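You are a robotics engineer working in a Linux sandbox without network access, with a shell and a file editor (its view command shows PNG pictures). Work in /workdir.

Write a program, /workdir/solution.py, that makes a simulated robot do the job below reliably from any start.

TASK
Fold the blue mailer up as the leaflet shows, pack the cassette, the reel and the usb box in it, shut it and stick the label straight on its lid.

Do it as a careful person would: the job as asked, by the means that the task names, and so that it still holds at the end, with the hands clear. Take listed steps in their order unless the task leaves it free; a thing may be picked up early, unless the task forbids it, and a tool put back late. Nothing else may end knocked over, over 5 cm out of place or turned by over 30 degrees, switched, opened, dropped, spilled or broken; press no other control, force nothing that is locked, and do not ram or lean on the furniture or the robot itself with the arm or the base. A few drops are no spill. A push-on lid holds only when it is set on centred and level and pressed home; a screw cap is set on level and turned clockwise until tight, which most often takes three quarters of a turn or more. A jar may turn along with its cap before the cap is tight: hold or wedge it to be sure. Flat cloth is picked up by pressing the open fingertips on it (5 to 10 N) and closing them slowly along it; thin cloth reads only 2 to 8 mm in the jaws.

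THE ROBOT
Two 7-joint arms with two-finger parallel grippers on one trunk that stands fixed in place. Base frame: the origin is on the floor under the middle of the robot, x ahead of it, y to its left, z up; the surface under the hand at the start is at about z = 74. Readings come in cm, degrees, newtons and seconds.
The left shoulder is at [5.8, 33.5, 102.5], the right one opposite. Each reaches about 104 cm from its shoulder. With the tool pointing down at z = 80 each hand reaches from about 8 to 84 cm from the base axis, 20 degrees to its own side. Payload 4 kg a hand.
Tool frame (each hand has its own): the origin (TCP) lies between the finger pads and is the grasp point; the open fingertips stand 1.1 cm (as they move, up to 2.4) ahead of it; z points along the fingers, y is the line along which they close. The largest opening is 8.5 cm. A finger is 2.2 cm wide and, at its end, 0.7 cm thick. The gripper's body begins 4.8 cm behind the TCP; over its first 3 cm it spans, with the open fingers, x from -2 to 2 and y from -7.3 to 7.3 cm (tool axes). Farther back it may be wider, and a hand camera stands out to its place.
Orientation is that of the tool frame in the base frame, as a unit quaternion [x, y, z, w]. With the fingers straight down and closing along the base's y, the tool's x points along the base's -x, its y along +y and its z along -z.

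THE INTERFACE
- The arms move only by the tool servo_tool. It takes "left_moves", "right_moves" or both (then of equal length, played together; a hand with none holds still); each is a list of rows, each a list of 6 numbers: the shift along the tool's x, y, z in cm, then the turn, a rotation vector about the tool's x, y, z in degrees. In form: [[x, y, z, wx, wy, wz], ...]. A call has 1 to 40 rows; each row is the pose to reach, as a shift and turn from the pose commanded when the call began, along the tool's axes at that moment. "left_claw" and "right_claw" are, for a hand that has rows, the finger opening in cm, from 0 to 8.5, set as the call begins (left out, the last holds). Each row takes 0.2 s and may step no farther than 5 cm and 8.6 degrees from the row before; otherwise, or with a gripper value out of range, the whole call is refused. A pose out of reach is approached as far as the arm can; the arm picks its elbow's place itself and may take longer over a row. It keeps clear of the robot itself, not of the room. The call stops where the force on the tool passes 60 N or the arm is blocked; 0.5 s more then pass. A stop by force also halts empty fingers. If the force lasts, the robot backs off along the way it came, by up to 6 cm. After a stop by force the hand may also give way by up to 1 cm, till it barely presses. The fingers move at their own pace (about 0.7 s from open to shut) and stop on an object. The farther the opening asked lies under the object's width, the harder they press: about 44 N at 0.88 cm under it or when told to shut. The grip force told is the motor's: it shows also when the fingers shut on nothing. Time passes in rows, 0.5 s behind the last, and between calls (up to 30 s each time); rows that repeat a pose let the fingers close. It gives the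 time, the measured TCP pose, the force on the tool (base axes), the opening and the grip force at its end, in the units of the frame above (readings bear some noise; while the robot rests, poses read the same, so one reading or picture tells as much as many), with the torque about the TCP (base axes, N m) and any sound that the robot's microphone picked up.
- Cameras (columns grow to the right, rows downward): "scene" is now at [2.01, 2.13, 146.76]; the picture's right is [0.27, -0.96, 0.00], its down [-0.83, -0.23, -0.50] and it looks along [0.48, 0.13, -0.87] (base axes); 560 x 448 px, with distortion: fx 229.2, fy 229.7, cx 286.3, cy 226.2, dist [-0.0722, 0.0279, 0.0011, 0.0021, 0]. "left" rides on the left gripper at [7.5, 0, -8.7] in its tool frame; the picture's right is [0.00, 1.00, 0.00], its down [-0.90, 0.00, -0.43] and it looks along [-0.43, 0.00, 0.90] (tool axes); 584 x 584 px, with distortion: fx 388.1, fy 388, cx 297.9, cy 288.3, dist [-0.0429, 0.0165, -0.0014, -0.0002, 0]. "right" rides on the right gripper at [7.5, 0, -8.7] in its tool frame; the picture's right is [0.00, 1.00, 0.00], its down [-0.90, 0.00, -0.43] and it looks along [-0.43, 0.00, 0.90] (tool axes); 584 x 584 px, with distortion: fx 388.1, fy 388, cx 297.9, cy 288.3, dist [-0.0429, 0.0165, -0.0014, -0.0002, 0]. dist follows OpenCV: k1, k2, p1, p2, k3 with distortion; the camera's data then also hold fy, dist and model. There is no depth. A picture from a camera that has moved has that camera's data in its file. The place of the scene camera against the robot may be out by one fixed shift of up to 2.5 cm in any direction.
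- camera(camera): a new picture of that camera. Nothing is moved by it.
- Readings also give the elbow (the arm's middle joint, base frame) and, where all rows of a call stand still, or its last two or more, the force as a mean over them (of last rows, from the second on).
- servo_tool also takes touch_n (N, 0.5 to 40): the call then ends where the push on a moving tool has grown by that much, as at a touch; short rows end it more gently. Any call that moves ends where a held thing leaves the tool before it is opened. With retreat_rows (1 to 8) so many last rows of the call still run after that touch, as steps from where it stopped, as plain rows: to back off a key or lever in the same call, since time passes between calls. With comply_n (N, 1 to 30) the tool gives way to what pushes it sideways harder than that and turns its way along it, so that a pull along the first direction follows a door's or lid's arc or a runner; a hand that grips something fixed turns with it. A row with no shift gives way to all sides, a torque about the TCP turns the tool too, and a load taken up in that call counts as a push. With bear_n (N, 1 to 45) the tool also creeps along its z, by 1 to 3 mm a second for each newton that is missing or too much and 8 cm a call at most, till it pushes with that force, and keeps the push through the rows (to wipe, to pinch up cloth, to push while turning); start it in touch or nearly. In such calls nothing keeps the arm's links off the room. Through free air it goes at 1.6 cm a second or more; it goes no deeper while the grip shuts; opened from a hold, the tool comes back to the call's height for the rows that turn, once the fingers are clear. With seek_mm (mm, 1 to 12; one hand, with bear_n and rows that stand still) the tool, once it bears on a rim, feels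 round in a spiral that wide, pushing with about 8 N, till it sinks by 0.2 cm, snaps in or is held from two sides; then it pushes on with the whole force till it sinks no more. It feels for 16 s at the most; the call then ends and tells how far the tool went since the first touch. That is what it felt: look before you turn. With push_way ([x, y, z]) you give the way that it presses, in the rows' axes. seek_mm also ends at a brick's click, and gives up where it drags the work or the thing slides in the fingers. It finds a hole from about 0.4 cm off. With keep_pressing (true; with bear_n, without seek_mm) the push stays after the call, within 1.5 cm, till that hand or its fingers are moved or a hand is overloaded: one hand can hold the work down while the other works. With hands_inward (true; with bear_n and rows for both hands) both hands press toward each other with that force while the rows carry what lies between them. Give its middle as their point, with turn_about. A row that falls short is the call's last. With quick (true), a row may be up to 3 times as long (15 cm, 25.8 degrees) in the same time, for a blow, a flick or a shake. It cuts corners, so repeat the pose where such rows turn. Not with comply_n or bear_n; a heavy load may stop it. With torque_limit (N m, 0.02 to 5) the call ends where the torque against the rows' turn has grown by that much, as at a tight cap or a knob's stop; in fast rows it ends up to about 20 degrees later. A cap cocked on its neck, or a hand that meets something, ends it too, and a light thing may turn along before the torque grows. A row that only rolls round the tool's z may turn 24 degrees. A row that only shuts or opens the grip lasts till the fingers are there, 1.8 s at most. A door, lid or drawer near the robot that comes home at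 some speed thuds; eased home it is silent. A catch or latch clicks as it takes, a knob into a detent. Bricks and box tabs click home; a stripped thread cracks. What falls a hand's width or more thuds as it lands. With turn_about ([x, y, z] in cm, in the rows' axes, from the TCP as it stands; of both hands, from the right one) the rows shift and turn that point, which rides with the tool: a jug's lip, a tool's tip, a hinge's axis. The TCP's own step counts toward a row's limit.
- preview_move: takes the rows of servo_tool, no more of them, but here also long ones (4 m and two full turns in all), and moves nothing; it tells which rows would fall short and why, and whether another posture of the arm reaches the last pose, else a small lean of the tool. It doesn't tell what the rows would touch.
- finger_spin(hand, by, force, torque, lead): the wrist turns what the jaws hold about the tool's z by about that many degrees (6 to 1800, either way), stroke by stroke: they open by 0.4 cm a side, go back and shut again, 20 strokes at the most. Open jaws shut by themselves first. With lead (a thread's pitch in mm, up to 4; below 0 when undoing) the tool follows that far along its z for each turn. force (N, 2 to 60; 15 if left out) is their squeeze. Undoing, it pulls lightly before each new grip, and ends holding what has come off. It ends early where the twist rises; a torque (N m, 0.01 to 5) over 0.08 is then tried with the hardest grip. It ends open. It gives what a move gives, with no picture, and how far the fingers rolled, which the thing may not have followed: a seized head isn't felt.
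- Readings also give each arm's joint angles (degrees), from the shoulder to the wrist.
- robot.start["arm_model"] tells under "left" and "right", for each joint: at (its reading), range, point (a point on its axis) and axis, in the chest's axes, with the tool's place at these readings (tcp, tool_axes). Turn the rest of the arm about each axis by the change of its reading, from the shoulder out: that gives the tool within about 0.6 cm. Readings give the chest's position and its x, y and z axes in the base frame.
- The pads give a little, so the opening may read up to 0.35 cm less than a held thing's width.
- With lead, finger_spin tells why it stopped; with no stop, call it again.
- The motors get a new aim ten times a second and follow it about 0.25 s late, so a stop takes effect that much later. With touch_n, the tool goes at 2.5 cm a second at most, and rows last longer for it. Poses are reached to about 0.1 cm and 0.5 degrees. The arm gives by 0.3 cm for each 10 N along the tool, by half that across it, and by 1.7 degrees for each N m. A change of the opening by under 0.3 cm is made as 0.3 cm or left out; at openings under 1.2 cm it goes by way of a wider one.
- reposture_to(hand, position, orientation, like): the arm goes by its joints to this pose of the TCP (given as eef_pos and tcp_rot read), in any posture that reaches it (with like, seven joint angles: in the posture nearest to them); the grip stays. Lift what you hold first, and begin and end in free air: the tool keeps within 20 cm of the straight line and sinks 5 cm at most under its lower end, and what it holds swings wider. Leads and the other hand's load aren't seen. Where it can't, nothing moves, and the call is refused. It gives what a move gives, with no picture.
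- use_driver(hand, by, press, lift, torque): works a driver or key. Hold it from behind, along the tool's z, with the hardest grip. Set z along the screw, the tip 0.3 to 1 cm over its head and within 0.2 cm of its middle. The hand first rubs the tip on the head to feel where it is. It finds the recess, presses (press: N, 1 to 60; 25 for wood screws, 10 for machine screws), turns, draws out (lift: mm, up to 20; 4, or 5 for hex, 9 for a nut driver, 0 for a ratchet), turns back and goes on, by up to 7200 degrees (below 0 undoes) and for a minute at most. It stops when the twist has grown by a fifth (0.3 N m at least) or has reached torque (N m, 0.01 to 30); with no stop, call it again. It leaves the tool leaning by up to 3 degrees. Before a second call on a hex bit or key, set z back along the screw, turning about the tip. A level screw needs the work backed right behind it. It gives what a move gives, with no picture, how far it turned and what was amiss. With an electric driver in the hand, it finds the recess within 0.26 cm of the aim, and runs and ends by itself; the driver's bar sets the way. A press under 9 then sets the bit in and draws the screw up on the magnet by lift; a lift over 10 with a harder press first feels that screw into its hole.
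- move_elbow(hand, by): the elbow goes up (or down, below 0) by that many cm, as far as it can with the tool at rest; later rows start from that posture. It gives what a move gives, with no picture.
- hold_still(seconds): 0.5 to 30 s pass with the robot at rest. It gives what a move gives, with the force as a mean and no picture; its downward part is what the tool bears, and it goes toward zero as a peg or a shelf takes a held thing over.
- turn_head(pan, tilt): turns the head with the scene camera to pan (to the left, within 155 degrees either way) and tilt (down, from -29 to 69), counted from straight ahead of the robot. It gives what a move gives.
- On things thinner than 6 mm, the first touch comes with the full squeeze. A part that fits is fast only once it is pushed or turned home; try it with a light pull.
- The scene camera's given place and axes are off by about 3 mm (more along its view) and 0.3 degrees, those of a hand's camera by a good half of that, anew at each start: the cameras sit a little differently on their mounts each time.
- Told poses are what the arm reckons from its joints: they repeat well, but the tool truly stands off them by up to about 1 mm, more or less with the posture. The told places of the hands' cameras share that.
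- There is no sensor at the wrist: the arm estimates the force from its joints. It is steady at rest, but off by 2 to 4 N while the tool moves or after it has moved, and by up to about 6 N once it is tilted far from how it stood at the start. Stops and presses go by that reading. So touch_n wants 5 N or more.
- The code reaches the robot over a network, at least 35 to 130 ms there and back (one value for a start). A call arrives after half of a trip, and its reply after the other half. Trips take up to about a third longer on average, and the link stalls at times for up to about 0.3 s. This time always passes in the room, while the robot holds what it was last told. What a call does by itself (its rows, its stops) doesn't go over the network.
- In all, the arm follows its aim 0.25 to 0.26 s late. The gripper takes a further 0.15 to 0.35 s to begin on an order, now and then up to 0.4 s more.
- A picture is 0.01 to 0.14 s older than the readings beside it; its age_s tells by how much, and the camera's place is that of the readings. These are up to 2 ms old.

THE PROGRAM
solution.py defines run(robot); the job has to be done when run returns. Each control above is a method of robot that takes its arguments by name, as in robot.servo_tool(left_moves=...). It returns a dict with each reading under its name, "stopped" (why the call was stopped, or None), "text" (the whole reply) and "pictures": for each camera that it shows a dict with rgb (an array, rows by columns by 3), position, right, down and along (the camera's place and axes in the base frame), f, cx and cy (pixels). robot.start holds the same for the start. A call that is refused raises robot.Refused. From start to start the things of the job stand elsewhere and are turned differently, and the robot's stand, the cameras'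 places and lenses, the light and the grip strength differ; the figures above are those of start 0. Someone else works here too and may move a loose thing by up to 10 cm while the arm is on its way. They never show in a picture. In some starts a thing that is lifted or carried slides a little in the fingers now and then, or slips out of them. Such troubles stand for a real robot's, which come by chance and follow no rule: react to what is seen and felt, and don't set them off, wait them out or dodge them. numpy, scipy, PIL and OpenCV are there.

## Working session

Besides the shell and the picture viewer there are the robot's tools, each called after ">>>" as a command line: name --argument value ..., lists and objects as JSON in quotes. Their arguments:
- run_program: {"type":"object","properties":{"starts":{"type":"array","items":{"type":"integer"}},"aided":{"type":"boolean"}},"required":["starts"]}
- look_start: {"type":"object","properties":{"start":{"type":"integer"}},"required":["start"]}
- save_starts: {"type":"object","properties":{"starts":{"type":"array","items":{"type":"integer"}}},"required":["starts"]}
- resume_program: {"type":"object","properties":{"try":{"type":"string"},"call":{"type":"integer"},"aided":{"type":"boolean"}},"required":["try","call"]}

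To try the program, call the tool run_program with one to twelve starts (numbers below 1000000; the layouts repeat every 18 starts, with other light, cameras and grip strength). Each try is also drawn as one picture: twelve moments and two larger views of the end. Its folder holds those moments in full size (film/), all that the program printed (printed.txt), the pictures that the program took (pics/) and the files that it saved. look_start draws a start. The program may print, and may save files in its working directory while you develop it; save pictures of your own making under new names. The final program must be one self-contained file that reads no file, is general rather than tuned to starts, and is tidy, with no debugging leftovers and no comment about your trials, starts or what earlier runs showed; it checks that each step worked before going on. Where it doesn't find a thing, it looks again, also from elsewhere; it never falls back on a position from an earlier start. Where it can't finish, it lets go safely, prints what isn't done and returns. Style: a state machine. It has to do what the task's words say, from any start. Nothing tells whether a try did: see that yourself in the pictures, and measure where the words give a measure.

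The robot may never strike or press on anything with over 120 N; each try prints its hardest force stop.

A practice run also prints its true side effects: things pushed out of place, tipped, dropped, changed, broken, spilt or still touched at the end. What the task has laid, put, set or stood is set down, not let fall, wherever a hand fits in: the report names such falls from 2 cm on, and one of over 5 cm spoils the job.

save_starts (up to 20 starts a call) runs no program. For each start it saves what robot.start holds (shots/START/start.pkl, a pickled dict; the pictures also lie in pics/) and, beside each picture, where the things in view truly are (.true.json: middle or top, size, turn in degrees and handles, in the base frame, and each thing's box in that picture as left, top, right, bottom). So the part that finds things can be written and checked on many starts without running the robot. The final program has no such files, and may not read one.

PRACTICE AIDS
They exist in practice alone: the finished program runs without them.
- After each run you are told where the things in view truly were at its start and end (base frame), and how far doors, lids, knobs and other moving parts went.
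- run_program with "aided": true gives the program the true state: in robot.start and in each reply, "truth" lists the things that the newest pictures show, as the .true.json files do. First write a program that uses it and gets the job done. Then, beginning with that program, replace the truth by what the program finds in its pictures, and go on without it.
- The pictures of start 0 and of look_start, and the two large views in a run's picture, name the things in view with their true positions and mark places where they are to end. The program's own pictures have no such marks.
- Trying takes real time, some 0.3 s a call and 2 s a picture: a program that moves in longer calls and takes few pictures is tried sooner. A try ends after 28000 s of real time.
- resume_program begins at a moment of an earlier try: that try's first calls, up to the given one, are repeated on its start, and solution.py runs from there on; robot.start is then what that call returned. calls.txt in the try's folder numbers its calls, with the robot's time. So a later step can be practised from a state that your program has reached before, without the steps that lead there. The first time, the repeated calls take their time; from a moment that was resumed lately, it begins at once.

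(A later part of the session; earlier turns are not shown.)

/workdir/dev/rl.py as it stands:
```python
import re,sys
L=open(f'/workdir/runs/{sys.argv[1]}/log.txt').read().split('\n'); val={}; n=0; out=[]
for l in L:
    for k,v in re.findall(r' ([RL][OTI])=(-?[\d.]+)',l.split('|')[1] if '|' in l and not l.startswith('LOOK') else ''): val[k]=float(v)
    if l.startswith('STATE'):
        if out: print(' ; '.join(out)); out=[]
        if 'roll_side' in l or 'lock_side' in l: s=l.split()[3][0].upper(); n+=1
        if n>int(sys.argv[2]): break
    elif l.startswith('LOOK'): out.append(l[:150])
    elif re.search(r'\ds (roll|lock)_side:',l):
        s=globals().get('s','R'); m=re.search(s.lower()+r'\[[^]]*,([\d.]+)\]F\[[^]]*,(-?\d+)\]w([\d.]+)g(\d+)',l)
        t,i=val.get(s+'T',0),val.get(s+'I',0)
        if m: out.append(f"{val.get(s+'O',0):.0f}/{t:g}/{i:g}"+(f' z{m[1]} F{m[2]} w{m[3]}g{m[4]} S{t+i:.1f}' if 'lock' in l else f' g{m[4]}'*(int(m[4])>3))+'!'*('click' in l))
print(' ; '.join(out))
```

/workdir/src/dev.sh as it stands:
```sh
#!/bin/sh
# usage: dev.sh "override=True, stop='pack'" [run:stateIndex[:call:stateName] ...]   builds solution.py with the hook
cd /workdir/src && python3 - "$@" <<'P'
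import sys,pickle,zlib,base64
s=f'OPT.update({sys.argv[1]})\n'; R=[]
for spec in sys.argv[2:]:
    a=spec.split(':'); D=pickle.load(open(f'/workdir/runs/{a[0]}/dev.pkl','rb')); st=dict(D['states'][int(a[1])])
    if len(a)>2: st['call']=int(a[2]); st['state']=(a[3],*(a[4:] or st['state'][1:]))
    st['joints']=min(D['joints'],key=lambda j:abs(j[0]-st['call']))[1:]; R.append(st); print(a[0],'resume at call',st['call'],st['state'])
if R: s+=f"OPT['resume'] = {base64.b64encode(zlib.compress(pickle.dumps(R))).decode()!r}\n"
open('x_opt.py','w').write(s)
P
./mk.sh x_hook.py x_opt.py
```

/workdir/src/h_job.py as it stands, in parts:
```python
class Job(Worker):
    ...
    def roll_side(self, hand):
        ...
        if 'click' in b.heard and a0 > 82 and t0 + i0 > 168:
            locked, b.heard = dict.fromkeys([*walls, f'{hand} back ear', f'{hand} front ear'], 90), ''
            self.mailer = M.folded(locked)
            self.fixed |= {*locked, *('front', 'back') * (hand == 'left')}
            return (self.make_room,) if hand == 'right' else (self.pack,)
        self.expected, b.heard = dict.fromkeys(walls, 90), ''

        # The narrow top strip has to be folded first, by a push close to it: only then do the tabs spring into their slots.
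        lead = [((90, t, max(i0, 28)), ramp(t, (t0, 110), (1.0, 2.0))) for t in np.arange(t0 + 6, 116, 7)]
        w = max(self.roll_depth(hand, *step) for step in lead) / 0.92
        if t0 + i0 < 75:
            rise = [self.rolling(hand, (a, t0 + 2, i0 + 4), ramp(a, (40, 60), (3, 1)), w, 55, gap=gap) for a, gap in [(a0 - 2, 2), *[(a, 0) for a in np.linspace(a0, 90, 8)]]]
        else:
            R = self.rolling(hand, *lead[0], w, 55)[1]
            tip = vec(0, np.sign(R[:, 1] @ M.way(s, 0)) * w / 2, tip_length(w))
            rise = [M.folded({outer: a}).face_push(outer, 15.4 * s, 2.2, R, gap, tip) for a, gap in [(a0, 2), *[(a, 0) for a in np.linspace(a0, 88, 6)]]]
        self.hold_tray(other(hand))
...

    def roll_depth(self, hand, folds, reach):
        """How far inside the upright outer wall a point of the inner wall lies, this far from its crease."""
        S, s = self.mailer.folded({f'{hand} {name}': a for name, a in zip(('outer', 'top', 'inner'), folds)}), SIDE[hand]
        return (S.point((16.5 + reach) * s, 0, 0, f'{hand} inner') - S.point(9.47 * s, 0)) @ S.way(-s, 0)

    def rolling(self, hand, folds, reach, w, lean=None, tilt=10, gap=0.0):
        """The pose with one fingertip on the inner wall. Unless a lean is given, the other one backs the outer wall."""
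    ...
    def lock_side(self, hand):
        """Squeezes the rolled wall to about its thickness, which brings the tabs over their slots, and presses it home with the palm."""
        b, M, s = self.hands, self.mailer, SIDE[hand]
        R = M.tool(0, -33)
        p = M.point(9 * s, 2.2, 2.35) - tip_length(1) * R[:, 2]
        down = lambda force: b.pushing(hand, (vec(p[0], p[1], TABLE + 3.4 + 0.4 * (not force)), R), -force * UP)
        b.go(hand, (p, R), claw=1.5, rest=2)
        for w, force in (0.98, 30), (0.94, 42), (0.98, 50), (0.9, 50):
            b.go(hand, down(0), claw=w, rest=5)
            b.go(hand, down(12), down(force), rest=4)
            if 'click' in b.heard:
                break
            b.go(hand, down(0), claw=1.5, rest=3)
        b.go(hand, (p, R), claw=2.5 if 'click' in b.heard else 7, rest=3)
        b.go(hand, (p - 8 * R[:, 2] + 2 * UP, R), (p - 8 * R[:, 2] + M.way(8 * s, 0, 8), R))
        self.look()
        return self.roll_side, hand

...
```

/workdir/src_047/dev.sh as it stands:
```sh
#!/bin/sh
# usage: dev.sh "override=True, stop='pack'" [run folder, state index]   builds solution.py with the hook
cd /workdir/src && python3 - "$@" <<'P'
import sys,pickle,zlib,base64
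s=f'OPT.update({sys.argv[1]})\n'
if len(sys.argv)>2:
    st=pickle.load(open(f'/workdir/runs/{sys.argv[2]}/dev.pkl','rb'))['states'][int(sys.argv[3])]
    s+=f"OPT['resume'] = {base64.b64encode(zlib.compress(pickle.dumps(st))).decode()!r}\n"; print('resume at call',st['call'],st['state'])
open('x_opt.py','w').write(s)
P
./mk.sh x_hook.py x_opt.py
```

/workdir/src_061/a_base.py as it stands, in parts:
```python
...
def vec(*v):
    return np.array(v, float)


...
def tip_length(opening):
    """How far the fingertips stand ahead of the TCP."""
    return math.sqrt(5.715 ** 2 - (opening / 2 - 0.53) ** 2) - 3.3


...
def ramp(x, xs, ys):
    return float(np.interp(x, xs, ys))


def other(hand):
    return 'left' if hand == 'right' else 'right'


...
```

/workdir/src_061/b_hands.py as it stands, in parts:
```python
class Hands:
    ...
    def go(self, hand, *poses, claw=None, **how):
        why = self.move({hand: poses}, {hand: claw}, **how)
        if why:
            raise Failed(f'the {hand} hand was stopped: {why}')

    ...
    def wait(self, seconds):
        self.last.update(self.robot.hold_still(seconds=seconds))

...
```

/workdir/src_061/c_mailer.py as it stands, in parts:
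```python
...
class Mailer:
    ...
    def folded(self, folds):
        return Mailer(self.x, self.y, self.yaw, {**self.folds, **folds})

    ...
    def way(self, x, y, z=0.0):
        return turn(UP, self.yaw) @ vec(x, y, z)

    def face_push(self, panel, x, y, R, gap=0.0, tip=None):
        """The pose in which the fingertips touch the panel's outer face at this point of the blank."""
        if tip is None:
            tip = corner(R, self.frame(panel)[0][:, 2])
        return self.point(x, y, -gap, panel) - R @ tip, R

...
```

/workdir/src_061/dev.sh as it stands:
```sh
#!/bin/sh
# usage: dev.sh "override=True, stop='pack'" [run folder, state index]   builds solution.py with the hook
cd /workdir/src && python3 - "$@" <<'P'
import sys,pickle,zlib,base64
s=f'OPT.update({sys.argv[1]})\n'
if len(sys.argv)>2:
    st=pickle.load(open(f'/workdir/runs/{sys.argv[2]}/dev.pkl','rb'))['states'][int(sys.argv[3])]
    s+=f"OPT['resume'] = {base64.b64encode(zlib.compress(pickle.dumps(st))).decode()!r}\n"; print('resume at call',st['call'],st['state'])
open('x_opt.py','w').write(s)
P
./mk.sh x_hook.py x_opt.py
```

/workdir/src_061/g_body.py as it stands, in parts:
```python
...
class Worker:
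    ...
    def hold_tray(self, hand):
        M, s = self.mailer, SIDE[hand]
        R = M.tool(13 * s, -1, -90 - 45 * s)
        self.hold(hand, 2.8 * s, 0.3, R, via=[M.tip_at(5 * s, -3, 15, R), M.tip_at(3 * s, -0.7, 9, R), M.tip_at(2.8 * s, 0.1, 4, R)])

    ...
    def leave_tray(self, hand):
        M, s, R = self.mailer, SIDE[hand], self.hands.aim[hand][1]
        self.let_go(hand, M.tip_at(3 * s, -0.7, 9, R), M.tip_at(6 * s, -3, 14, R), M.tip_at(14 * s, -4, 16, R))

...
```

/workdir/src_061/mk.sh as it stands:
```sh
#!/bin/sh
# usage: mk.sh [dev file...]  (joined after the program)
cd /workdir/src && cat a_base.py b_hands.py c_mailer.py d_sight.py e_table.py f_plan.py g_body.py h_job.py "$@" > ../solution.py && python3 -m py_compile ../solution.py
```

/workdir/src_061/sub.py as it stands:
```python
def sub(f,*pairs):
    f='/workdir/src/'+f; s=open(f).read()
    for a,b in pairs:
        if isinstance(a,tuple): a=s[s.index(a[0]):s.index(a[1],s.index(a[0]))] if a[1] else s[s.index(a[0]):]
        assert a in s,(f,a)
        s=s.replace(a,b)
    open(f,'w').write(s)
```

```bash
cd /workdir/runs; grep -E 'roll_side:' 064_start53/log.txt | head -19 | sed -E 's/T\[[^]]*\]//g; s/roll_side:[0-9]+//' | cut -c8-150 | awk 'NR%2==0'; cd /workdir/src && python3 - <<'E'
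from sub import sub
sub('h_job.py', (("        lead = [((90, t, max(i0, 28))", "    def roll_depth"), '''        def lead(g):
            i = max(i0 + 8, 30, g - 97)
            return (90, g - i, i), ramp(g, (min(t0 + i0, 125) + 15, 155), (1.0, 2.1))
        steps = [lead(g) for g in np.linspace(min(t0 + i0, 120) + 15, 138, 10)]
        w = max(self.roll_depth(hand, *step) for step in steps) / 0.93
        arc = [(a0 - 2, 2), *[(a, 0) for a in np.linspace(a0, 90, 8)]]
        rise = [self.rolling(hand, (a, t0 + 2, i0 + 4), ramp(a, (40, 60), (3, 1)), w, 55, gap=gap) for a, gap in arc]
        if t0 + i0 > 75:
            R = rise[0][1]
            tip = vec(0, np.sign(R[:, 1] @ M.way(s, 0)) * w / 2, tip_length(w))
            rise = [M.folded({outer: a}).face_push(outer, 15.5 * s, 2.2, R, gap, tip) for a, gap in arc]
        self.hold_tray(other(hand))
        p, R = rise[0]
        b.go(hand, (p + M.way(2 * s, -2, 10), R), (p + M.way(0.7 * s, 0, 3), R), *rise, claw=w)
        b.go(hand, *[self.rolling(hand, *step, w) for step in steps], step=0.25)
        self.leave_tray(other(hand))
        b.go(hand, *[self.rolling(hand, *lead(g), 1.9) for g in (146, 155)], claw=1.9, step=0.25)
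        b.wait(3)
        b.go(hand, self.rolling(hand, (90, 90, 75), 3.4, 1.9, 0, 22), self.rolling(hand, (90, 80, 88), 4.7, 1.9, 0, 33), step=0.6)
        return self.lock_side(hand)

'''),
("(0.98, 30), (0.94, 42), (0.98, 50), (0.9, 50):", "(0.85, 32), (0.8, 42), (0.92, 48), (0.7, 48), (0.97, 48), (0.85, 48):"))
E
./mk.sh; cd /tmp; python3 /workdir/src/fake2.py 4,8 roll_side 2>&1 | tail -20; cd /workdir/src; ./dev.sh "fails=1, states=2, stop='make_room', override=True, watch=('right top','right inner','right outer')" 061_start53:28 061_start62:28 061_start51:27
```

```text
63s  l[48.8,-5.2,76.8]F[-2,1,13]w0.00g14 r[49.8,-19.2,82.6]F[1,-1,-2]w2.68g0 | RO=87.7 RI=31.5 RT=7.4  
65s  l[48.8,-5.2,76.8]F[-2,1,14]w0.00g15 r[49.9,-18.8,82.6]F[3,-1,-0]w2.72g0 | RBE=90 RO=90.3 RI=31.4 RT=7.5  
66s  l[48.8,-5.2,76.8]F[-2,1,14]w0.00g14 r[50.0,-18.4,82.4]F[1,-4,-0]w2.72g0 | RI=39.9 RT=12.8  
68s  l[48.8,-5.2,76.8]F[-2,1,13]w0.00g14 r[50.0,-17.9,82.6]F[2,-2,1]w2.72g0 | RI=50.1 RT=20.1  
70s  l[48.8,-5.2,76.8]F[-2,1,14]w0.00g15 r[50.1,-17.2,82.6]F[1,-2,3]w2.72g1 | RI=54.5 RT=34.0  
71s  l[48.8,-5.2,76.8]F[-3,2,15]w0.00g14 r[50.1,-16.8,82.4]F[0,-0,3]w2.72g1 | RI=56.3 RT=48.2  
73s  l[48.8,-5.2,76.8]F[-2,1,13]w0.00g14 r[50.1,-16.7,81.9]F[3,0,3]w2.72g1 | RI=55.6 RT=63.0  
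74s  l[48.8,-5.2,76.8]F[-2,1,13]w0.00g14 r[49.6,-17.0,80.9]F[5,1,4]w2.80g2 | RO=86.3 RI=55.7 RT=77.1  
81s   |   
404 roll_side:1450: l:left outer/link+ 0.4
406 lock_side:1473: l:left inner/link- 0.2
407 lock_side:1475: l:left inner/link- -0.1[-9.0,2.2,1.8], l:left outer/palm 0.2[-9.0,2.2,1.8], l:left top/palm -0.1[-9.0,2.2,1.8]
409 lock_side:1476: l:left front ear/palm 0.1[-9.2,2.0,0.7]
time 700
LAYOUT 8
339 roll_side>leave_tray:1447: r:right inner/link- -0.0[8.4,2.5,4.6]
342 roll_side:1448: r:right inner/link- -0.1[8.4,2.6,4.6]
347 roll_side:1450: r:right outer/link- 0.4
348 lock_side:1473: r:right inner/link+ 0.2
350 lock_side:1475: r:right inner/link+ -0.1[9.0,2.2,1.8], r:right outer/palm 0.2[9.0,2.2,1.8], r:right top/palm -0.1[9.0,2.2,1.8]
352 lock_side:1476: r:right front ear/palm 0.1[9.1,2.0,0.8]
410 roll_side>hold_tray:1443: r:right inner/link- 0.4, r:right top/link- 0.4
422 roll_side>leave_tray:1447: l:left inner/link+ -0.0[-8.4,2.5,4.6]
425 roll_side:1448: l:left inner/link+ -0.1[-8.4,2.6,4.6]
430 roll_side:1450: l:left outer/link+ 0.4
431 lock_side:1473: l:left inner/link- 0.2
433 lock_side:1475: l:left inner/link- -0.1[-9.0,2.2,1.8], l:left outer/palm 0.2[-9.0,2.2,1.8], l:left top/palm -0.1[-9.0,2.2,1.8]
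435 lock_side:1476: l:left front ear/palm 0.1[-9.1,2.0,0.8]
time 722
061_start53 resume at call 190 ('roll_side', 'right')
061_start62 resume at call 186 ('roll_side', 'right')
061_start51 resume at call 193 ('roll_side', 'right')
```

>>> resume_program --try "061_start53" --call 190 --aided true

```text
start 53: the program ran to its end; ended at 499 s after 20 calls; force stops 0; side effects: none; picture: runs/065_start53/film.png
truly, at the start (base frame, cm): blue mailer middle [50.9, -5.9, 74.1], turned -119.0 degrees; cassette middle [78.3, -16.9, 75.1], turned 6.0 degrees; blue mailer inside top [51.2, -6.1, 74.3], turned -119.0 degrees; reel middle [52.9, -30.1, 74.8], turned 21.0 degrees; usb box middle [73.3, -26.0, 75.1], turned 134.0 degrees; label middle [40.5, 36.3, 81.5], turned -97.0 degrees; blue mailer left front ear middle [48.7, 8.4, 74.1], turned to -0.0 degrees (shut 90.0, open 0.0); blue mailer left wall top middle [58.7, 8.3, 74.1], turned to 0.0 degrees (shut 90.0, open 0.0); blue mailer left inner wall middle [60.3, 11.4, 74.1], turned to 0.0 degrees (shut 90.0, open 0.0); blue mailer left outer wall middle [56.9, 5.2, 74.1], turned to -0.0 degrees (shut 90.0, open 0.0); blue mailer left back ear middle [64.1, 0.0, 74.1], turned to 0.0 degrees (shut 90.0, open 0.0); blue mailer front wall middle [43.1, -1.6, 74.1], turned to 0.0 degrees (shut 90.0, open 0.0); blue mailer right inner wall middle [41.4, -23.1, 74.1], turned to 0.0 degrees (shut 90.0, open 0.0); blue mailer right back ear middle [53.0, -20.2, 74.1], turned to -0.0 degrees (shut 90.0, open 0.0); blue mailer right lid wing middle [61.3, -23.6, 74.2], turned to 0.0 degrees (shut 90.0, open 0.0); blue mailer right wall top middle [43.1, -20.1, 74.1], turned to 0.0 degrees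 (shut 90.0, open 0.0)
truly, at the end (base frame, cm): blue mailer middle [47.7, -7.2, 74.1], turned -98.0 degrees; cassette middle [64.1, -25.0, 74.8], turned -180.0 degrees; blue mailer inside top [48.1, -7.3, 74.3], turned -98.0 degrees; reel middle [64.0, -32.5, 74.8], turned -40.0 degrees; usb box middle [73.5, -34.4, 74.8], turned -179.0 degrees; label middle [40.5, 36.3, 81.5], turned -97.0 degrees; blue mailer right lid wing middle [52.9, -18.6, 86.1], turned to 0.8 degrees (shut 90.0, open 0.0); blue mailer left lid wing middle [55.8, 2.4, 86.1], turned to 0.1 degrees (shut 90.0, open 0.0); blue mailer tuck flap middle [56.0, -8.3, 94.3], turned to 0.4 degrees (shut 90.0, open 0.0); blue mailer right wall top middle [46.5, -16.2, 80.6], turned to 91.1 degrees (shut 90.0, open 0.0); blue mailer lid middle [54.4, -8.1, 86.0], turned to -11.4 degrees (shut 90.0, open 0.0); blue mailer right outer wall middle [46.5, -16.5, 77.4], turned to 89.6 degrees (shut 90.0, open 0.0); blue mailer right inner wall middle [46.6, -15.8, 77.4], turned to 88.3 degrees (shut 90.0, open 0.0); blue mailer left front ear middle [45.9, 2.1, 77.2], turned to 89.8 degrees (shut 90.0, open 0.0); blue mailer left back ear middle [52.0, 1.4, 77.3], turned to 87.4 degrees (shut 90.0, open 0.0); blue mailer left wall top middle [49.9, 8.8, 74.2], turned to 0.2 degrees (shut 90.0, open 0.0)
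truly, parts that move: blue mailer left front ear turns from 90 (shut) to 0 (open) degrees: -0 at the start, -0 to 90.1 on the way, 89.8 at the end; blue mailer left wall top turns from 90 (shut) to 0 (open) degrees: 0 at the start, 0 to 0.2 on the way, 0.2 at the end; blue mailer left inner wall turns from 90 (shut) to 0 (open) degrees: 0 at the start, 0 to 0 on the way, 0 at the end; blue mailer left outer wall turns from 90 (shut) to 0 (open) degrees: -0 at the start, -0 to -0 on the way, 0 at the end; blue mailer left back ear turns from 90 (shut) to 0 (open) degrees: 0 at the start, 0 to 87.7 on the way, 87.4 at the end; blue mailer front wall turns from 90 (shut) to 0 (open) degrees: 0 at the start, 0 to 91.7 on the way, 91.2 at the end; blue mailer right inner wall turns from 90 (shut) to 0 (open) degrees: 0 at the start, 0 to 110 on the way, 88.3 at the end; blue mailer right back ear turns from 90 (shut) to 0 (open) degrees: -0 at the start, -0 to 89.6 on the way, 89.5 at the end
```

>>> resume_program --try "061_start51" --call 193 --aided true

```text
start 51: the program ran to its end; ended at 481 s after 17 calls; force stops 0; side effects: none; picture: runs/066_start51/film.png
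truly, at the start (base frame, cm): blue mailer middle [39.0, -4.8, 74.1], turned -103.0 degrees; cassette middle [52.5, -30.5, 74.8], turned -63.0 degrees; blue mailer inside top [39.4, -4.9, 74.3], turned -103.0 degrees; reel middle [57.5, -41.0, 74.8], turned 33.0 degrees; usb box middle [68.9, -38.3, 74.8], turned -83.0 degrees; label middle [45.4, 32.8, 81.5], turned -98.0 degrees; blue mailer left back ear middle [50.1, 4.5, 74.1], turned to 0.0 degrees (shut 90.0, open 0.0); blue mailer left outer wall middle [41.8, 7.5, 74.1], turned to -0.0 degrees (shut 90.0, open 0.0); blue mailer left wall top middle [42.6, 11.0, 74.1], turned to 0.0 degrees (shut 90.0, open 0.0); blue mailer left inner wall middle [43.4, 14.4, 74.1], turned to 0.0 degrees (shut 90.0, open 0.0); blue mailer back wall middle [47.7, -6.8, 74.1], turned to -0.0 degrees (shut 90.0, open 0.0); blue mailer left lid wing middle [58.6, 1.6, 74.1], turned to 0.0 degrees (shut 90.0, open 0.0); blue mailer left front ear middle [33.0, 8.4, 74.1], turned to -0.0 degrees (shut 90.0, open 0.0); blue mailer lid middle [56.2, -8.7, 74.1], turned to -0.0 degrees (shut 90.0, open 0.0); blue mailer front wall middle [30.3, -2.8, 74.1], turned to 0.0 degrees (shut 90.0, open 0.0); blue mailer right inner wall middle [34.6, -24.0, 74.1], turned to 0.0 degrees (shut 90.0, open 0.0)
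truly, at the end (base frame, cm): blue mailer middle [46.6, -12.0, 74.1], turned -96.0 degrees; cassette middle [40.1, -43.0, 74.8], turned -90.0 degrees; blue mailer inside top [47.0, -12.1, 74.3], turned -96.0 degrees; reel middle [57.5, -41.0, 74.8], turned 33.0 degrees; usb box middle [69.0, -38.5, 74.8], turned 0.0 degrees; label middle [45.4, 32.8, 81.5], turned -98.0 degrees; blue mailer right lid wing middle [52.4, -23.3, 86.0], turned to 0.9 degrees (shut 90.0, open 0.0); blue mailer left lid wing middle [54.7, -2.2, 86.0], turned to 0.1 degrees (shut 90.0, open 0.0); blue mailer tuck flap middle [55.5, -13.0, 94.1], turned to 0.2 degrees (shut 90.0, open 0.0); blue mailer right wall top middle [45.7, -21.0, 80.7], turned to 87.8 degrees (shut 90.0, open 0.0); blue mailer lid middle [53.6, -12.8, 86.0], turned to -13.3 degrees (shut 90.0, open 0.0); blue mailer right outer wall middle [45.6, -21.3, 77.4], turned to 89.6 degrees (shut 90.0, open 0.0); blue mailer right inner wall middle [45.7, -20.6, 77.5], turned to 91.6 degrees (shut 90.0, open 0.0); blue mailer left front ear middle [44.5, -2.7, 77.2], turned to 87.7 degrees (shut 90.0, open 0.0); blue mailer left back ear middle [50.7, -3.3, 77.3], turned to 86.7 degrees (shut 90.0, open 0.0); blue mailer left wall top middle [48.3, 4.1, 74.2], turned to 0.2 degrees (shut 90.0, open 0.0)
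truly, parts that move: blue mailer left back ear turns from 90 (shut) to 0 (open) degrees: 0 at the start, -77.3 to 150.1 on the way, 86.7 at the end; blue mailer left outer wall turns from 90 (shut) to 0 (open) degrees: -0 at the start, -0 to 2.9 on the way, 0.4 at the end; blue mailer left wall top turns from 90 (shut) to 0 (open) degrees: 0 at the start, 0 to 0.2 on the way, 0.2 at the end; blue mailer left inner wall turns from 90 (shut) to 0 (open) degrees: 0 at the start, 0 to 0 on the way, 0 at the end; blue mailer back wall turns from 90 (shut) to 0 (open) degrees: -0 at the start, -0 to 160.8 on the way, 89.8 at the end; blue mailer left lid wing turns from 90 (shut) to 0 (open) degrees: 0 at the start, 0 to 0.1 on the way, 0.1 at the end; blue mailer left front ear turns from 90 (shut) to 0 (open) degrees: -0 at the start, -76.8 to 151.9 on the way, 87.7 at the end; blue mailer lid turns from 90 (shut) to 0 (open) degrees: -0 at the start, -45.3 to 0.2 on the way, -13.3 at the end
```

```bash
cd /workdir/runs; python3 ../dev/rl.py 065_start53 1;  python3 ../dev/rl.py 066_start51 1; awk '/^STATE 44/{c++} c>=1' 061_start48/log.txt | grep -E '^(STATE|LOOK|FAILED)|stopped|BM@' | cut -c1-230 | head -40
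```

```text
88/0/0 ; 87/79.2/55.8 ; 88/79.8/74.5 ; 89/85.9/74.9 ; 89/87.5/77.6 g4 ; 89/83.7/83.3 z78.8 F6 w2.00g12 S167.0 ; 89/80.6/87.8 z78.8 F22 w1.88g22 S168.4 ; 89/73/100.1 z77.6 F36 w1.64g17 S173.1 ; 90/71.9/101.8 z77.8 F0 w1.56g1 S173.7 ; 90/70.1/110 z77.9 F-0 w0.92g8 S180.1 ; 90/92.1/88.4 z77.4 F41 w0.96g9 S180.5! ; 90/91.1/88.3 z78.4 F-2 w2.48g0 S179.4 ; 90/91.1/88.3 z93.2 F-0 w2.48g0 S179.4 ; LOOK 208 47.7,-7.2,262.0 front=89 back=90 lid=-11 LBE=88 LFE=89 RO=89 RT=88 RI=90 RBE=88 RFE=87 cpu4.0  || off -0.01,0.01,0.3 RT+3 RFE+3

90/0/63.6 ; 89/55.4/78.4 ; 88/62.2/94.3 ; 89/67.6/101.2 ; 90/68.9/106 z78.4 F1 w1.40g1 S174.9 ; 90/69.5/110.5 z78.0 F6 w0.92g6 S180.0 ; 90/86.5/93.9 z77.4 F3 w0.96g6 S180.4! ; 90/88.8/91.6 z77.3 F33 w0.96g6 S180.4 ; 90/87.8/91.6 z78.3 F3 w2.52g0 S179.4 ; 90/87.8/91.6 z93.3 F1 w2.52g0 S179.4 ; LOOK 208 46.6,-12.2,264.0 front=88 back=90 lid=-14 LBE=87 LFE=86 RO=90 RT=91 RI=86 RBE=89 RFE=85 cpu3.7  || off -0.02,0.14,-0.1 RT-3 RI+5 RFE+4

STATE 44 tuck call 330 t 702
LOOK 346 45.8,-3.4,-89.7 lid=-13 tuck=62 RW=1 cpu2.1  || off -0.17,0.07,-0.0 
STATE 45 tuck call 345 t 736
STATE 46 wing right call 345 t 736
  352 751s wing:1549 r[51.4,-13.4,88.4]F[5,-4,0]w5.61g0 | RW=6 lid=21 BM@45.0,-3.3,74.2,-93.0t0 cassette@45.1,-5.1,75.1,176.0t0 reel@45.1,-4.9,76.7,-31.0t0 UB@45.9,1.3,75.1,-4.0t0  
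  355 754s wing:1552 r[51.4,-11.2,88.9]F[-1,-5,10]w1.32g1 |  BM@45.6,-3.0,74.1,-90.0t0 cassette@45.7,-4.8,75.1,179.0t0 reel@45.7,-4.6,76.7,-28.0t0 UB@46.2,1.7,75.1,-1.0t0  
  357 762s wing:1555 r[51.3,-11.7,88.7]F[4,-0,4]w2.40g0 | tuck=33 BM@45.3,-3.2,74.2,-91.0t0 cassette@45.5,-5.0,75.1,178.0t0 reel@45.5,-4.8,76.7,-29.0t0 UB@46.1,1.5,75.1,-2.0t0  
  358 764s wing:1555 r[51.2,-12.3,88.6]F[4,1,2]w3.96g0 |  BM@45.1,-3.4,74.2,-92.0t0 cassette@45.2,-5.2,75.1,176.0t0 reel@45.2,-5.0,76.7,-30.0t0 UB@46.0,1.2,75.1,-4.0t0  
  359 767s wing:1557 r[43.0,-27.0,93.0]F[-1,1,-2]w5.68g0 | RW=1 RT=45 lid=2 BM@45.6,-3.4,74.2,-90.0t0 cassette@45.7,-5.2,75.1,179.0t0 reel@45.7,-4.9,76.7,-28.0t0 UB@46.3,1.3,75.1,-2.0t0  
LOOK 363 45.7,-3.5,-90.1 lid=2 tuck=50 cpu2.6  || off -0.08,0.10,0.1 
STATE 47 wing right call 362 t 772
  369 786s wing:1549 l[42.6,6.0,79.6]F[-2,7,3]w0.97g25 r[49.0,-13.3,87.8]F[2,-4,-2]w5.81g0 | RW=78 RBE=92 RI=77 lid=11 BM@45.5,-3.0,74.3,-90.0t1 cassette@45.6,-4.8,75.3,178.0t1 reel@45.5,-4.5,76.9,-29.0t1 UB@46.2,1.6,75.2,-2.0t1  
  370 788s wing:1552 r[48.8,-12.4,88.0]F[0,-2,-2]w4.29g0 | RW=95 RBE=88 lid=5 BM@45.7,-3.2,74.3,-90.0t1  
  371 789s wing:1552 l[42.6,6.0,79.6]F[-4,7,5]w0.97g26 r[49.2,-12.0,88.1]F[3,-6,-0]w2.79g4 |  BM@45.5,-3.0,74.3,-90.0t1  
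  372 790s wing:1552 l[42.6,6.1,79.6]F[-4,9,5]w0.99g26 r[49.5,-11.5,88.2]F[3,-8,0]w2.73g26 | RW=98 BM@45.7,-2.8,74.4,-89.0t2 cassette@45.8,-4.6,75.4,179.0t2 reel@45.8,-4.3,77.0,-27.0t2 UB@46.3,1.9,75.2,0.0t2  
  374 798s wing:1555 l[42.6,6.0,79.6]F[-3,8,4]w0.97g25 r[49.0,-11.8,88.0]F[2,-4,-2]w2.75g1 | RW=96 BM@45.5,-2.9,74.3,-90.0t1 cassette@45.6,-4.7,75.3,178.0t1 reel@45.5,-4.4,76.9,-28.0t1 UB@46.2,1.7,75.2,-2.0t1  
  376 802s wing:1557 r[40.5,-27.1,90.5]F[1,1,-2]w5.63g0 | RW=53 lid=3 BM@45.5,-3.4,74.2,-90.0t0 cassette@45.5,-5.1,75.1,178.0t0 reel@45.5,-4.8,76.7,-29.0t0  
LOOK 380 45.7,-3.5,-90.1 lid=2 tuck=50 RW=101 cpu5.4 the mailer was not found || off -0.08,0.05,0.1 RW-48 BAD
STATE 48 wing right call 379 t 808
  391 835s wing:1555 r[48.8,-11.5,88.0]F[3,1,-2]w2.44g1 | RW=159 BM@45.5,-3.4,74.2,-91.0t0 cassette@45.4,-5.2,75.1,177.0t0 reel@45.4,-4.8,76.7,-30.0t0 UB@46.2,1.2,75.2,-3.0t0  
LOOK 397 45.7,-3.4,-90.4 lid=3 tuck=45 RW=103 cpu2.2  || off -0.15,0.09,0.4 tuck+6
STATE 49 wing right call 396 t 844
STATE 50 wing left call 396 t 844
  400 850s grip_wall:1114<wing:1546 r[42.7,-12.1,79.9]F[0,2,1]w3.19g1 | RW=101 RBE=84 RI=63 RT=62 RO=32 RFE=85 BM@45.6,-0.9,79.1,-91.0t32 cassette@45.8,-6.8,76.5,180.0t32 reel@45.7,-7.9,77.7,-26.0t32 UB@46.3,1.2,81.5,-1.0t32  
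  401 852s grip_wall:1115<wing:1546 r[42.7,-12.3,80.0]F[-2,-2,9]w2.68g31 | front=89 RI=40 RT=83 RO=35 RFE=83 BM@45.6,-1.1,79.5,-91.0t35 cassette@45.8,-7.0,76.6,-180.0t35 UB@46.2,-3.1,79.3,0.0t35  
FAILED the right hand did not get the side wall
STATE 51 recover call 401 t 852
  402 856s back_off:1150<recover:1706 r[42.8,-12.3,80.2]F[1,2,0]w4.25g1 | RI=61 RT=53 RO=33 BM@45.1,-0.1,77.2,-88.0t19 cassette@45.6,-6.5,76.0,-177.0t19 reel@45.5,-7.3,77.4,-25.0t19 UB@45.8,-2.1,77.5,3.0t19  
  403 857s back_off:1153<recover:1706 r[40.9,-12.4,86.4]F[-0,1,-1]w4.20g0 | RI=57 RT=48 RO=30 BM@44.5,-0.9,74.1,-87.0t0 cassette@45.0,-7.4,75.1,-176.0t0 reel@44.8,-7.6,76.7,-25.0t0 UB@45.1,-2.7,75.1,4.0t0  
LOOK 417 45.7,-3.4,-90.4 lid=3 tuck=45 LW=101 RW=103 cpu5.4 the mailer was not found || off -1.25,2.54,3.4 tuck+6 LW-101 BAD
STATE 52 wing left call 416 t 874
  420 884s grip_wall:1114<wing:1546 r[42.3,-9.8,80.5]F[0,2,-0]w3.23g1 | RBE=81 RI=64 RT=64 RO=20 BM@44.2,2.1,77.1,-87.0t19 cassette@44.6,-4.0,76.1,-175.0t19 reel@44.6,-5.4,77.3,-22.0t19 UB@44.1,0.4,77.6,5.0t19 stopped in row 13 (r
FAILED the right hand was stopped: stopped in row 13 (right hand): the force on the tool passed its limit at 60 N (the readings are from after the stop); the commanded pose is now the measured one
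STATE 53 recover call 420 t 884
  421 885s back_off:1153<recover:1706 r[40.5,-9.9,87.3]F[1,2,-2]w3.19g0 | RI=57 RT=48 BM@43.3,1.1,74.1,-84.0t0 cassette@44.1,-5.0,75.1,-172.0t0 reel@44.1,-5.9,76.7,-20.0t0 UB@43.3,-0.4,75.1,9.0t0  
LOOK 434 43.5,1.0,-84.2 tuck=48 RW=101 cpu2.7  || off -0.15,0.07,0.0 tuck+3
STATE 54 wing left call 433 t 901
  437 907s grip_wall:1114<wing:1546 r[41.4,-8.1,79.8]F[-2,1,7]w3.23g0 | RI=62 RT=50 RO=14 RFE=85 BM@43.2,0.1,74.1,-83.0t0 cassette@44.1,-5.9,75.1,-170.0t0 reel@44.0,-6.5,76.7,-19.0t0 UB@43.2,-1.2,75.1,10.0t0  
  438 909s grip_wall:1115<wing:1546 r[41.4,-8.3,79.6]F[-1,-0,2]w0.33g8 | RI=56 RT=48 RO=16 RFE=92 BM@43.4,0.8,74.1,-85.0t0 cassette@44.1,-5.1,75.1,-174.0t0 reel@44.1,-5.0,76.7,5.0t0 UB@43.4,-0.4,75.1,6.0t0  
FAILED the right hand did not get the side wall
```

```bash
cd /workdir/src && python3 - <<'E'
from sub import sub
sub('h_job.py', ("b.go(hand, self.rolling(hand, (90, 90, 75), 3.4, 1.9, 0, 22), self.rolling(hand, (90, 80, 88), 4.7, 1.9, 0, 33), step=0.6)",
 "b.go(hand, self.rolling(hand, (90, 94, 62), 3.4, 2.5, 0, 22), self.rolling(hand, (90, 90, 70), 4.7, 2.5, 0, 33), claw=2.5, step=0.6)"))
E
awk '/^def fit_mailer/,0' d_sight.py; grep -l -i "someone\|moved by" /workdir/runs/*/printed.txt /workdir/runs/*/calls.txt 2>/dev/null | head
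```

```text
def fit_mailer(views, mailer, loose, spread=(1.0, 1.0, 3.0), calibrate=False):
    """Fits the mailer's place and the folds named in loose (name: spread) to the edges in the views.

    With calibrate, the cameras' trims are fitted too. Returns the mailer and the share of its outline that was found."""
    trims = views[0].trims
    cameras = sorted({v.camera for v in views}) if calibrate else []
    first = np.concatenate([(mailer.x, mailer.y, mailer.yaw), [mailer.folds[n] for n in loose], np.zeros(7 * len(cameras))])
    sigma = np.concatenate([spread, list(loose.values()), *[TRIM_SPREAD[c] for c in cameras]])
    x = np.concatenate([first[:3 + len(loose)], *[trims[c] for c in cameras]])

    def state(x):
        trims.update(zip(cameras, x[3 + len(loose):].reshape(-1, 7)))
        return Mailer(*x[:3], {**mailer.folds, **dict(zip(loose, x[3:]))})
    for reach in (1.6, 1.2, 0.8, 0.6, 0.45, 0.35):
        contours = [Contour(state(x), v) for v in views]
        found, worth = map(np.concatenate, zip(*[c.measure(reach) for c in contours]))
        rim = np.concatenate([c.rim for c in contours])
        noise = np.concatenate([np.full(len(c.rim), 0.5 if c.view.camera == 'scene' else 0.3) for c in contours])
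        shifts = lambda m: np.concatenate([c.shifts(m) for c in contours])
        now = shifts(state(x))
        J = np.array([(shifts(state(x + 0.01 * e)) - now) / 0.01 for e in np.eye(len(x))]).T
        dx = np.zeros(len(x))
        for _ in range(5):
            miss = found - now - J @ dx
            w = worth * (rim | (reach < 1)) / noise ** 2 / (1 + (miss / (0.35 * reach)) ** 2)
            dx = np.linalg.solve(J.T * w @ J + np.diag(sigma ** -2.0), J.T @ (w * (found - now)) + (first - x) / sigma ** 2)
        x = x + dx
    return state(x), float(np.mean(((worth > 0.15) & (abs(miss) < 0.25))[rim])) if rim.any() else 0.0


def search_mailer(view, mailer, xs, ys, yaws, margin):
    """The place among these at which the mailer's outline best parts blue from not blue."""
    best = -np.inf, mailer
    shifts = np.stack(np.meshgrid(xs - mailer.x, ys - mailer.y, [0.0], indexing='ij'), -1).reshape(-1, 1, 3)
    for yaw in yaws:
        c = Contour(Mailer(mailer.x, mailer.y, yaw, mailer.folds), view)
        some = np.flatnonzero(c.rim)[::2]
        if len(some) > 10:
            inner, outer = (view.plan(view.blue, c.points[some] + k * c.across[some] + shifts) for k in (-margin, margin))
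            score = (inner - outer).mean(1)
            if score.max() > best[0]:
                dx, dy, _ = shifts[score.argmax(), 0]
                best = score.max(), Mailer(mailer.x + dx, mailer.y + dy, yaw, mailer.folds)
    return best[1]


def agreement(views, mailer):
    """How well the edges in the views bear out the mailer standing so."""
    total = 0
    for contour in (Contour(mailer, view) for view in views):
        found, worth = contour.measure(0.8)
        apart = np.linalg.norm(contour.uv[:, None] - contour.uv, axis=2) / contour.scale
        crowd = np.exp(-(apart / 0.6) ** 2).sum(1)
        total += ((worth * np.exp(-(found / 0.6) ** 2) - np.where(contour.rim, 0.35, 0.04)) / crowd).sum()
    return total


def find_mailer(views, before, expected, fixed):
    """The mailer as the views show it, after a step that may have moved it and should have given the expected folds."""
    def best(tries, likeliest):
        return max(tries, key=lambda m: agreement(views, m) + (m is likeliest))

    def fit(m):
        loose = {name: 12.0 if name in expected else 4.0 for name, fold in m.folds.items() if name in expected or (abs(fold) > 3 and name not in fixed)}
        return fit_mailer(views, m, loose)
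    mailer = before.folded(expected)
    for reach in 5, 16:
        steps = np.linspace(-reach, reach, 21)
        near = search_mailer(views[0], mailer, mailer.x + steps, mailer.y + steps, mailer.yaw + 3 * steps[::1 + (reach < 10)], reach / 8)
        mailer = best([mailer, fit_mailer(views, near, {})[0]], mailer)
        if expected:
            part = lambda k: mailer.folded({name: before.folds[name] + k * (a - before.folds[name]) for name, a in expected.items()})
            mailer = best([mailer, *map(part, np.arange(0, 1, 0.06))], mailer)
        mailer, share = fit(mailer)
        for name, a in expected.items():
            angles = np.arange(min(a, before.folds[name]) - 12, max(a, before.folds[name]) + 24, 6)
            other_way = best([mailer] + [mailer.folded({name: angle}) for angle in angles], mailer)
            if other_way is not mailer:
                mailer, share = fit(other_way)
        if share > 0.6:
            return mailer
    raise Failed('the mailer was not found')


TRIM_SPREAD = {'scene': (1.5, 1.5, 1.5, 0.3, 0.3, 0.3, 0.1), **{h: (0.17, 0.17, 0.25, 0.17, 0.17, 0.17, 0.03) for h in SIDE}}
```

```bash
cd /workdir/src; ./dev.sh "fails=5, override=False"; cat ../dev/sum.py
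```

```text
"""python3 dev/sum.py 048 : one block per start"""
import sys,glob,re,os,pickle
for d in sorted(glob.glob(f'/workdir/runs/{sys.argv[1]}*')):
    if not os.path.exists(d+'/log.txt'): print(d,'no log'); continue
    L=open(d+'/log.txt').read().split('\n'); seq=[]; notes=[]
    for l in L:
        if l.startswith('STATE'):
            w=l.split(); nm=' '.join(w[2:-4]); t=w[-1]
            if seq and seq[-1][0]==nm: seq[-1][1]+=1
            else: seq.append([nm,1,w[1]])
        elif l.startswith('FAILED') or 'Error' in l: notes.append(f'#{w[1]} '+l[:170])
        elif l.endswith('BAD'): notes.append(f'#{w[1]} {nm} '+l[:9]+l[l.index('cpu'):][:130])
        elif l.startswith('ITEMS') and (len(l.split(':'))<4 and 'pack' not in nm or any(abs(float(x))>0.7 for m in re.findall(r'off ([-\d.]+),([-\d.]+)',l) for x in m)): notes.append(f'#{w[1]} '+l[:170])
    n=int(d.split('start')[1])
    print(os.path.basename(d),f'L{n%18} t={t} last={seq[-1][0]}#{w[1]} |',' '.join(f'{a}#{i}x{k}' for a,k,i in seq if k>2))
    for x in notes[:8]: print('    ',x)
```

>>> run_program --starts '[72,73,75,76,77,78,81,83,84,86,87,89]' --aided true

```text
start 72: the program ran to its end; ended at 952 s after 455 calls; force stops 0; side effects: none; picture: runs/067_start72/film.png
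truly, at the start (base frame, cm): blue mailer middle [36.4, 7.8, 74.1], turned -84.0 degrees; cassette middle [72.3, -25.6, 74.8], turned -89.0 degrees; blue mailer inside top [36.7, 7.9, 74.3], turned -84.0 degrees; reel middle [40.7, -22.5, 74.8], turned 64.0 degrees; usb box middle [55.3, -14.8, 74.8], turned 44.0 degrees; label middle [41.5, 45.1, 81.5], turned -111.0 degrees; blue mailer left back ear middle [43.8, 20.2, 74.1], turned to 0.0 degrees (shut 90.0, open 0.0); blue mailer right inner wall middle [38.5, -11.8, 74.1], turned to 0.0 degrees (shut 90.0, open 0.0); blue mailer left lid wing middle [52.8, 20.3, 74.1], turned to 0.0 degrees (shut 90.0, open 0.0); label feeder middle [45.0, 43.8, 77.7], turned -111.0 degrees; blue mailer right wall top middle [38.1, -8.3, 74.1], turned to 0.0 degrees (shut 90.0, open 0.0); blue mailer left wall top middle [34.6, 23.9, 74.1], turned to 0.0 degrees (shut 90.0, open 0.0); blue mailer left inner wall middle [34.2, 27.4, 74.1], turned to 0.0 degrees (shut 90.0, open 0.0); blue mailer left outer wall middle [35.0, 20.4, 74.1], turned to -0.0 degrees (shut 90.0, open 0.0); blue mailer right back ear middle [46.3, -2.7, 74.1], turned to 0.0 degrees (shut 90.0, open 0.0); blue mailer right outer wall middle [37.7, -4.7, 74.1], turned to -0.0 degrees (shut 90.0, open 0.0)
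truly, at the end (base frame, cm): usb box middle [63.5, -20.0, 74.8], turned 90.0 degrees; label middle [45.9, -10.4, 80.6], turned -88.0 degrees; label feeder middle [45.0, 43.8, 77.7], turned -111.0 degrees; blue mailer right wall top middle [45.9, -17.4, 80.6], turned to 91.5 degrees (shut 90.0, open 0.0); leaflet middle [64.3, 48.5, 87.3], turned -91.0 degrees; blue mailer right outer wall middle [45.9, -17.7, 77.4], turned to 89.6 degrees (shut 90.0, open 0.0); blue mailer right inner wall middle [45.9, -17.0, 77.4], turned to 87.9 degrees (shut 90.0, open 0.0); blue mailer right lid wing middle [46.0, -16.0, 78.1], turned to 101.7 degrees (shut 90.0, open 0.0); blue mailer right front ear middle [42.7, -17.4, 77.3], turned to 89.5 degrees (shut 90.0, open 0.0); blue mailer lid middle [45.7, -8.3, 80.4], turned to 91.5 degrees (shut 90.0, open 0.0); blue mailer front wall middle [40.0, -8.5, 77.4], turned to 89.4 degrees (shut 90.0, open 0.0); blue mailer tuck flap middle [40.3, -8.5, 77.3], turned to 88.1 degrees (shut 90.0, open 0.0); blue mailer back wall middle [51.2, -8.2, 77.4], turned to 91.0 degrees (shut 90.0, open 0.0); blue mailer left wall top middle [45.4, 0.7, 80.7], turned to 88.1 degrees (shut 90.0, open 0.0); blue mailer left outer wall middle [45.3, 1.0, 77.4], turned to 89.6 degrees (shut 90.0, open 0.0); blue mailer left lid wing middle [45.5, -0.6, 78.1], turned to 101.6 degrees (shut 90.0, open 0.0)
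truly, parts that move: blue mailer left back ear turns from 90 (shut) to 0 (open) degrees: 0 at the start, -76 to 154 on the way, 89.5 at the end; blue mailer right inner wall turns from 90 (shut) to 0 (open) degrees: 0 at the start, 0 to 109.5 on the way, 87.9 at the end; blue mailer left lid wing turns from 90 (shut) to 0 (open) degrees: 0 at the start, 0 to 172 on the way, 101.6 at the end; blue mailer right wall top turns from 90 (shut) to 0 (open) degrees: 0 at the start, 0 to 97.7 on the way, 91.5 at the end; blue mailer left wall top turns from 90 (shut) to 0 (open) degrees: 0 at the start, 0 to 98.5 on the way, 88.1 at the end; blue mailer left inner wall turns from 90 (shut) to 0 (open) degrees: 0 at the start, 0 to 109.8 on the way, 91.2 at the end; blue mailer left outer wall turns from 90 (shut) to 0 (open) degrees: -0 at the start, -0 to 90.4 on the way, 89.6 at the end; blue mailer right back ear turns from 90 (shut) to 0 (open) degrees: 0 at the start, -76 to 150.8 on the way, 89.5 at the end
Trying to pack the cassette, the reel and the usb box: the usb box is no longer where it was

start 73: the program ran to its end; ended at 1166 s after 552 calls; force stops 0; side effects: none; picture: runs/067_start73/film.png
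truly, at the start (base frame, cm): blue mailer middle [48.9, -8.1, 74.2], turned 163.0 degrees; cassette middle [38.9, -42.5, 74.8], turned 170.0 degrees; blue mailer inside top [48.8, -8.4, 74.3], turned 163.0 degrees; reel middle [71.0, -36.7, 74.8], turned -152.0 degrees; usb box middle [59.0, -37.0, 74.8], turned -112.0 degrees; label middle [37.2, 26.6, 81.5], turned -89.0 degrees; blue mailer right front ear middle [40.5, 3.7, 74.2], turned to -0.0 degrees (shut 90.0, open 0.0); blue mailer front wall middle [51.5, 0.4, 74.2], turned to -0.0 degrees (shut 90.0, open 0.0); blue mailer right outer wall middle [36.9, -4.3, 74.2], turned to 0.0 degrees (shut 90.0, open 0.0); blue mailer right wall top middle [33.4, -3.2, 74.2], turned to -0.0 degrees (shut 90.0, open 0.0); blue mailer right inner wall middle [30.1, -2.2, 74.2], turned to -0.0 degrees (shut 90.0, open 0.0); blue mailer left front ear middle [62.5, -3.1, 74.2], turned to -0.0 degrees (shut 90.0, open 0.0); blue mailer tuck flap middle [41.2, -32.9, 74.1], turned to 0.0 degrees (shut 90.0, open 0.0); blue mailer right back ear middle [35.3, -13.0, 74.2], turned to -0.0 degrees (shut 90.0, open 0.0); blue mailer back wall middle [46.2, -16.6, 74.2], turned to -0.0 degrees (shut 90.0, open 0.0); blue mailer left lid wing middle [53.8, -28.1, 74.2], turned to -0.0 degrees (shut 90.0, open 0.0)
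truly, at the end (base frame, cm): blue mailer middle [45.3, -19.8, 74.1], turned -89.0 degrees; label middle [45.3, -22.0, 80.6], turned -89.0 degrees; blue mailer right wall top middle [45.6, -28.8, 80.7], turned to 79.0 degrees (shut 90.0, open 0.0); blue mailer right lid wing middle [45.7, -27.5, 78.1], turned to 101.9 degrees (shut 90.0, open 0.0); blue mailer right outer wall middle [45.6, -29.2, 77.4], turned to 89.7 degrees (shut 90.0, open 0.0); blue mailer right inner wall middle [45.5, -28.4, 77.6], turned to 100.2 degrees (shut 90.0, open 0.0); leaflet middle [63.2, 36.7, 87.3], turned -92.0 degrees; blue mailer right front ear middle [42.4, -28.9, 77.3], turned to 89.5 degrees (shut 90.0, open 0.0); label feeder middle [40.9, 26.7, 77.7], turned -89.0 degrees; blue mailer lid middle [45.4, -19.8, 80.4], turned to 91.5 degrees (shut 90.0, open 0.0); blue mailer back wall middle [50.9, -19.7, 77.4], turned to 90.9 degrees (shut 90.0, open 0.0); blue mailer front wall middle [39.7, -19.9, 77.4], turned to 89.4 degrees (shut 90.0, open 0.0); blue mailer tuck flap middle [40.0, -19.9, 77.3], turned to 88.1 degrees (shut 90.0, open 0.0); blue mailer left wall top middle [45.1, -10.8, 80.6], turned to 91.0 degrees (shut 90.0, open 0.0); blue mailer left lid wing middle [45.3, -12.1, 78.1], turned to 101.6 degrees (shut 90.0, open 0.0); blue mailer left inner wall middle [45.1, -11.2, 77.4], turned to 88.3 degrees (shut 90.0, open 0.0)
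truly, parts that move: blue mailer right front ear turns from 90 (shut) to 0 (open) degrees: -0 at the start, -73 to 150.9 on the way, 89.5 at the end; blue mailer front wall turns from 90 (shut) to 0 (open) degrees: -0 at the start, -0 to 159.5 on the way, 89.4 at the end; blue mailer right outer wall turns from 90 (shut) to 0 (open) degrees: 0 at the start, 0 to 90.4 on the way, 89.7 at the end; blue mailer right wall top turns from 90 (shut) to 0 (open) degrees: -0 at the start, -1.2 to 81.7 on the way, 79 at the end; blue mailer right inner wall turns from 90 (shut) to 0 (open) degrees: -0 at the start, -0 to 108.2 on the way, 100.2 at the end; blue mailer left front ear turns from 90 (shut) to 0 (open) degrees: -0 at the start, -73 to 151.8 on the way, 89.5 at the end; blue mailer tuck flap turns from 90 (shut) to 0 (open) degrees: 0 at the start, -0.5 to 115 on the way, 88.1 at the end; blue mailer right back ear turns from 90 (shut) to 0 (open) degrees: -0 at the start, -76.3 to 151.6 on the way, 89.5 at the end
Trying to pack the cassette, the reel and the usb box: the right hand was stopped: stopped in row 5 (right hand): the held thing left the tool; the commanded pose is now the measured one
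Trying to pack the cassette, the reel and the usb box: the right hand was stopped: stopped in row 10 (right hand): the held thing left the tool; the commanded pose is now the measured one

start 75: the program ran to its end; ended at 903 s after 424 calls; force stops 0; side effects: none; picture: runs/067_start75/film.png
truly, at the start (base frame, cm): blue mailer middle [53.5, -6.8, 74.1], turned -53.0 degrees; cassette middle [76.1, -18.6, 74.8], turned 150.0 degrees; blue mailer inside top [53.8, -6.6, 74.3], turned -53.0 degrees; reel middle [47.6, -31.1, 74.8], turned -171.0 degrees; usb box middle [57.2, -29.8, 74.8], turned -128.0 degrees; label middle [41.1, 36.1, 81.5], turned -69.0 degrees; blue mailer right front ear middle [53.4, -21.3, 74.1], turned to -0.0 degrees (shut 90.0, open 0.0); blue mailer left wall top middle [43.8, 6.1, 74.1], turned to 0.0 degrees (shut 90.0, open 0.0); blue mailer left outer wall middle [45.9, 3.3, 74.1], turned to -0.0 degrees (shut 90.0, open 0.0); blue mailer left inner wall middle [41.6, 8.9, 74.1], turned to 0.0 degrees (shut 90.0, open 0.0); blue mailer front wall middle [46.4, -12.1, 74.1], turned to 0.0 degrees (shut 90.0, open 0.0); blue mailer left back ear middle [53.6, 7.6, 74.1], turned to 0.0 degrees (shut 90.0, open 0.0); blue mailer right outer wall middle [61.0, -16.9, 74.1], turned to -0.0 degrees (shut 90.0, open 0.0); blue mailer left front ear middle [39.6, -2.9, 74.1], turned to -0.0 degrees (shut 90.0, open 0.0); blue mailer right wall top middle [63.2, -19.8, 74.1], turned to 0.0 degrees (shut 90.0, open 0.0); blue mailer right inner wall middle [65.3, -22.6, 74.1], turned to 0.0 degrees (shut 90.0, open 0.0)
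truly, at the end (base frame, cm): label middle [46.2, -10.6, 80.6], turned -91.0 degrees; label feeder middle [44.6, 37.4, 77.7], turned -69.0 degrees; blue mailer right wall top middle [45.8, -17.4, 80.6], turned to 90.6 degrees (shut 90.0, open 0.0); blue mailer right outer wall middle [45.8, -17.7, 77.4], turned to 89.6 degrees (shut 90.0, open 0.0); blue mailer right inner wall middle [45.8, -17.0, 77.4], turned to 88.8 degrees (shut 90.0, open 0.0); blue mailer right lid wing middle [46.0, -16.1, 78.1], turned to 101.6 degrees (shut 90.0, open 0.0); blue mailer right front ear middle [42.6, -17.3, 77.3], turned to 89.5 degrees (shut 90.0, open 0.0); leaflet middle [67.4, 48.4, 87.3], turned -86.0 degrees; blue mailer lid middle [46.0, -8.3, 80.4], turned to 91.5 degrees (shut 90.0, open 0.0); blue mailer back wall middle [51.5, -8.4, 77.4], turned to 90.9 degrees (shut 90.0, open 0.0); blue mailer front wall middle [40.3, -8.3, 77.4], turned to 89.4 degrees (shut 90.0, open 0.0); blue mailer tuck flap middle [40.6, -8.3, 77.3], turned to 88.1 degrees (shut 90.0, open 0.0); blue mailer left wall top middle [46.1, 0.7, 80.7], turned to 89.6 degrees (shut 90.0, open 0.0); blue mailer left lid wing middle [46.2, -0.6, 78.1], turned to 101.7 degrees (shut 90.0, open 0.0); blue mailer left outer wall middle [46.1, 1.0, 77.4], turned to 89.6 degrees (shut 90.0, open 0.0); blue mailer left front ear middle [42.9, 0.7, 77.3], turned to 89.5 degrees (shut 90.0, open 0.0)
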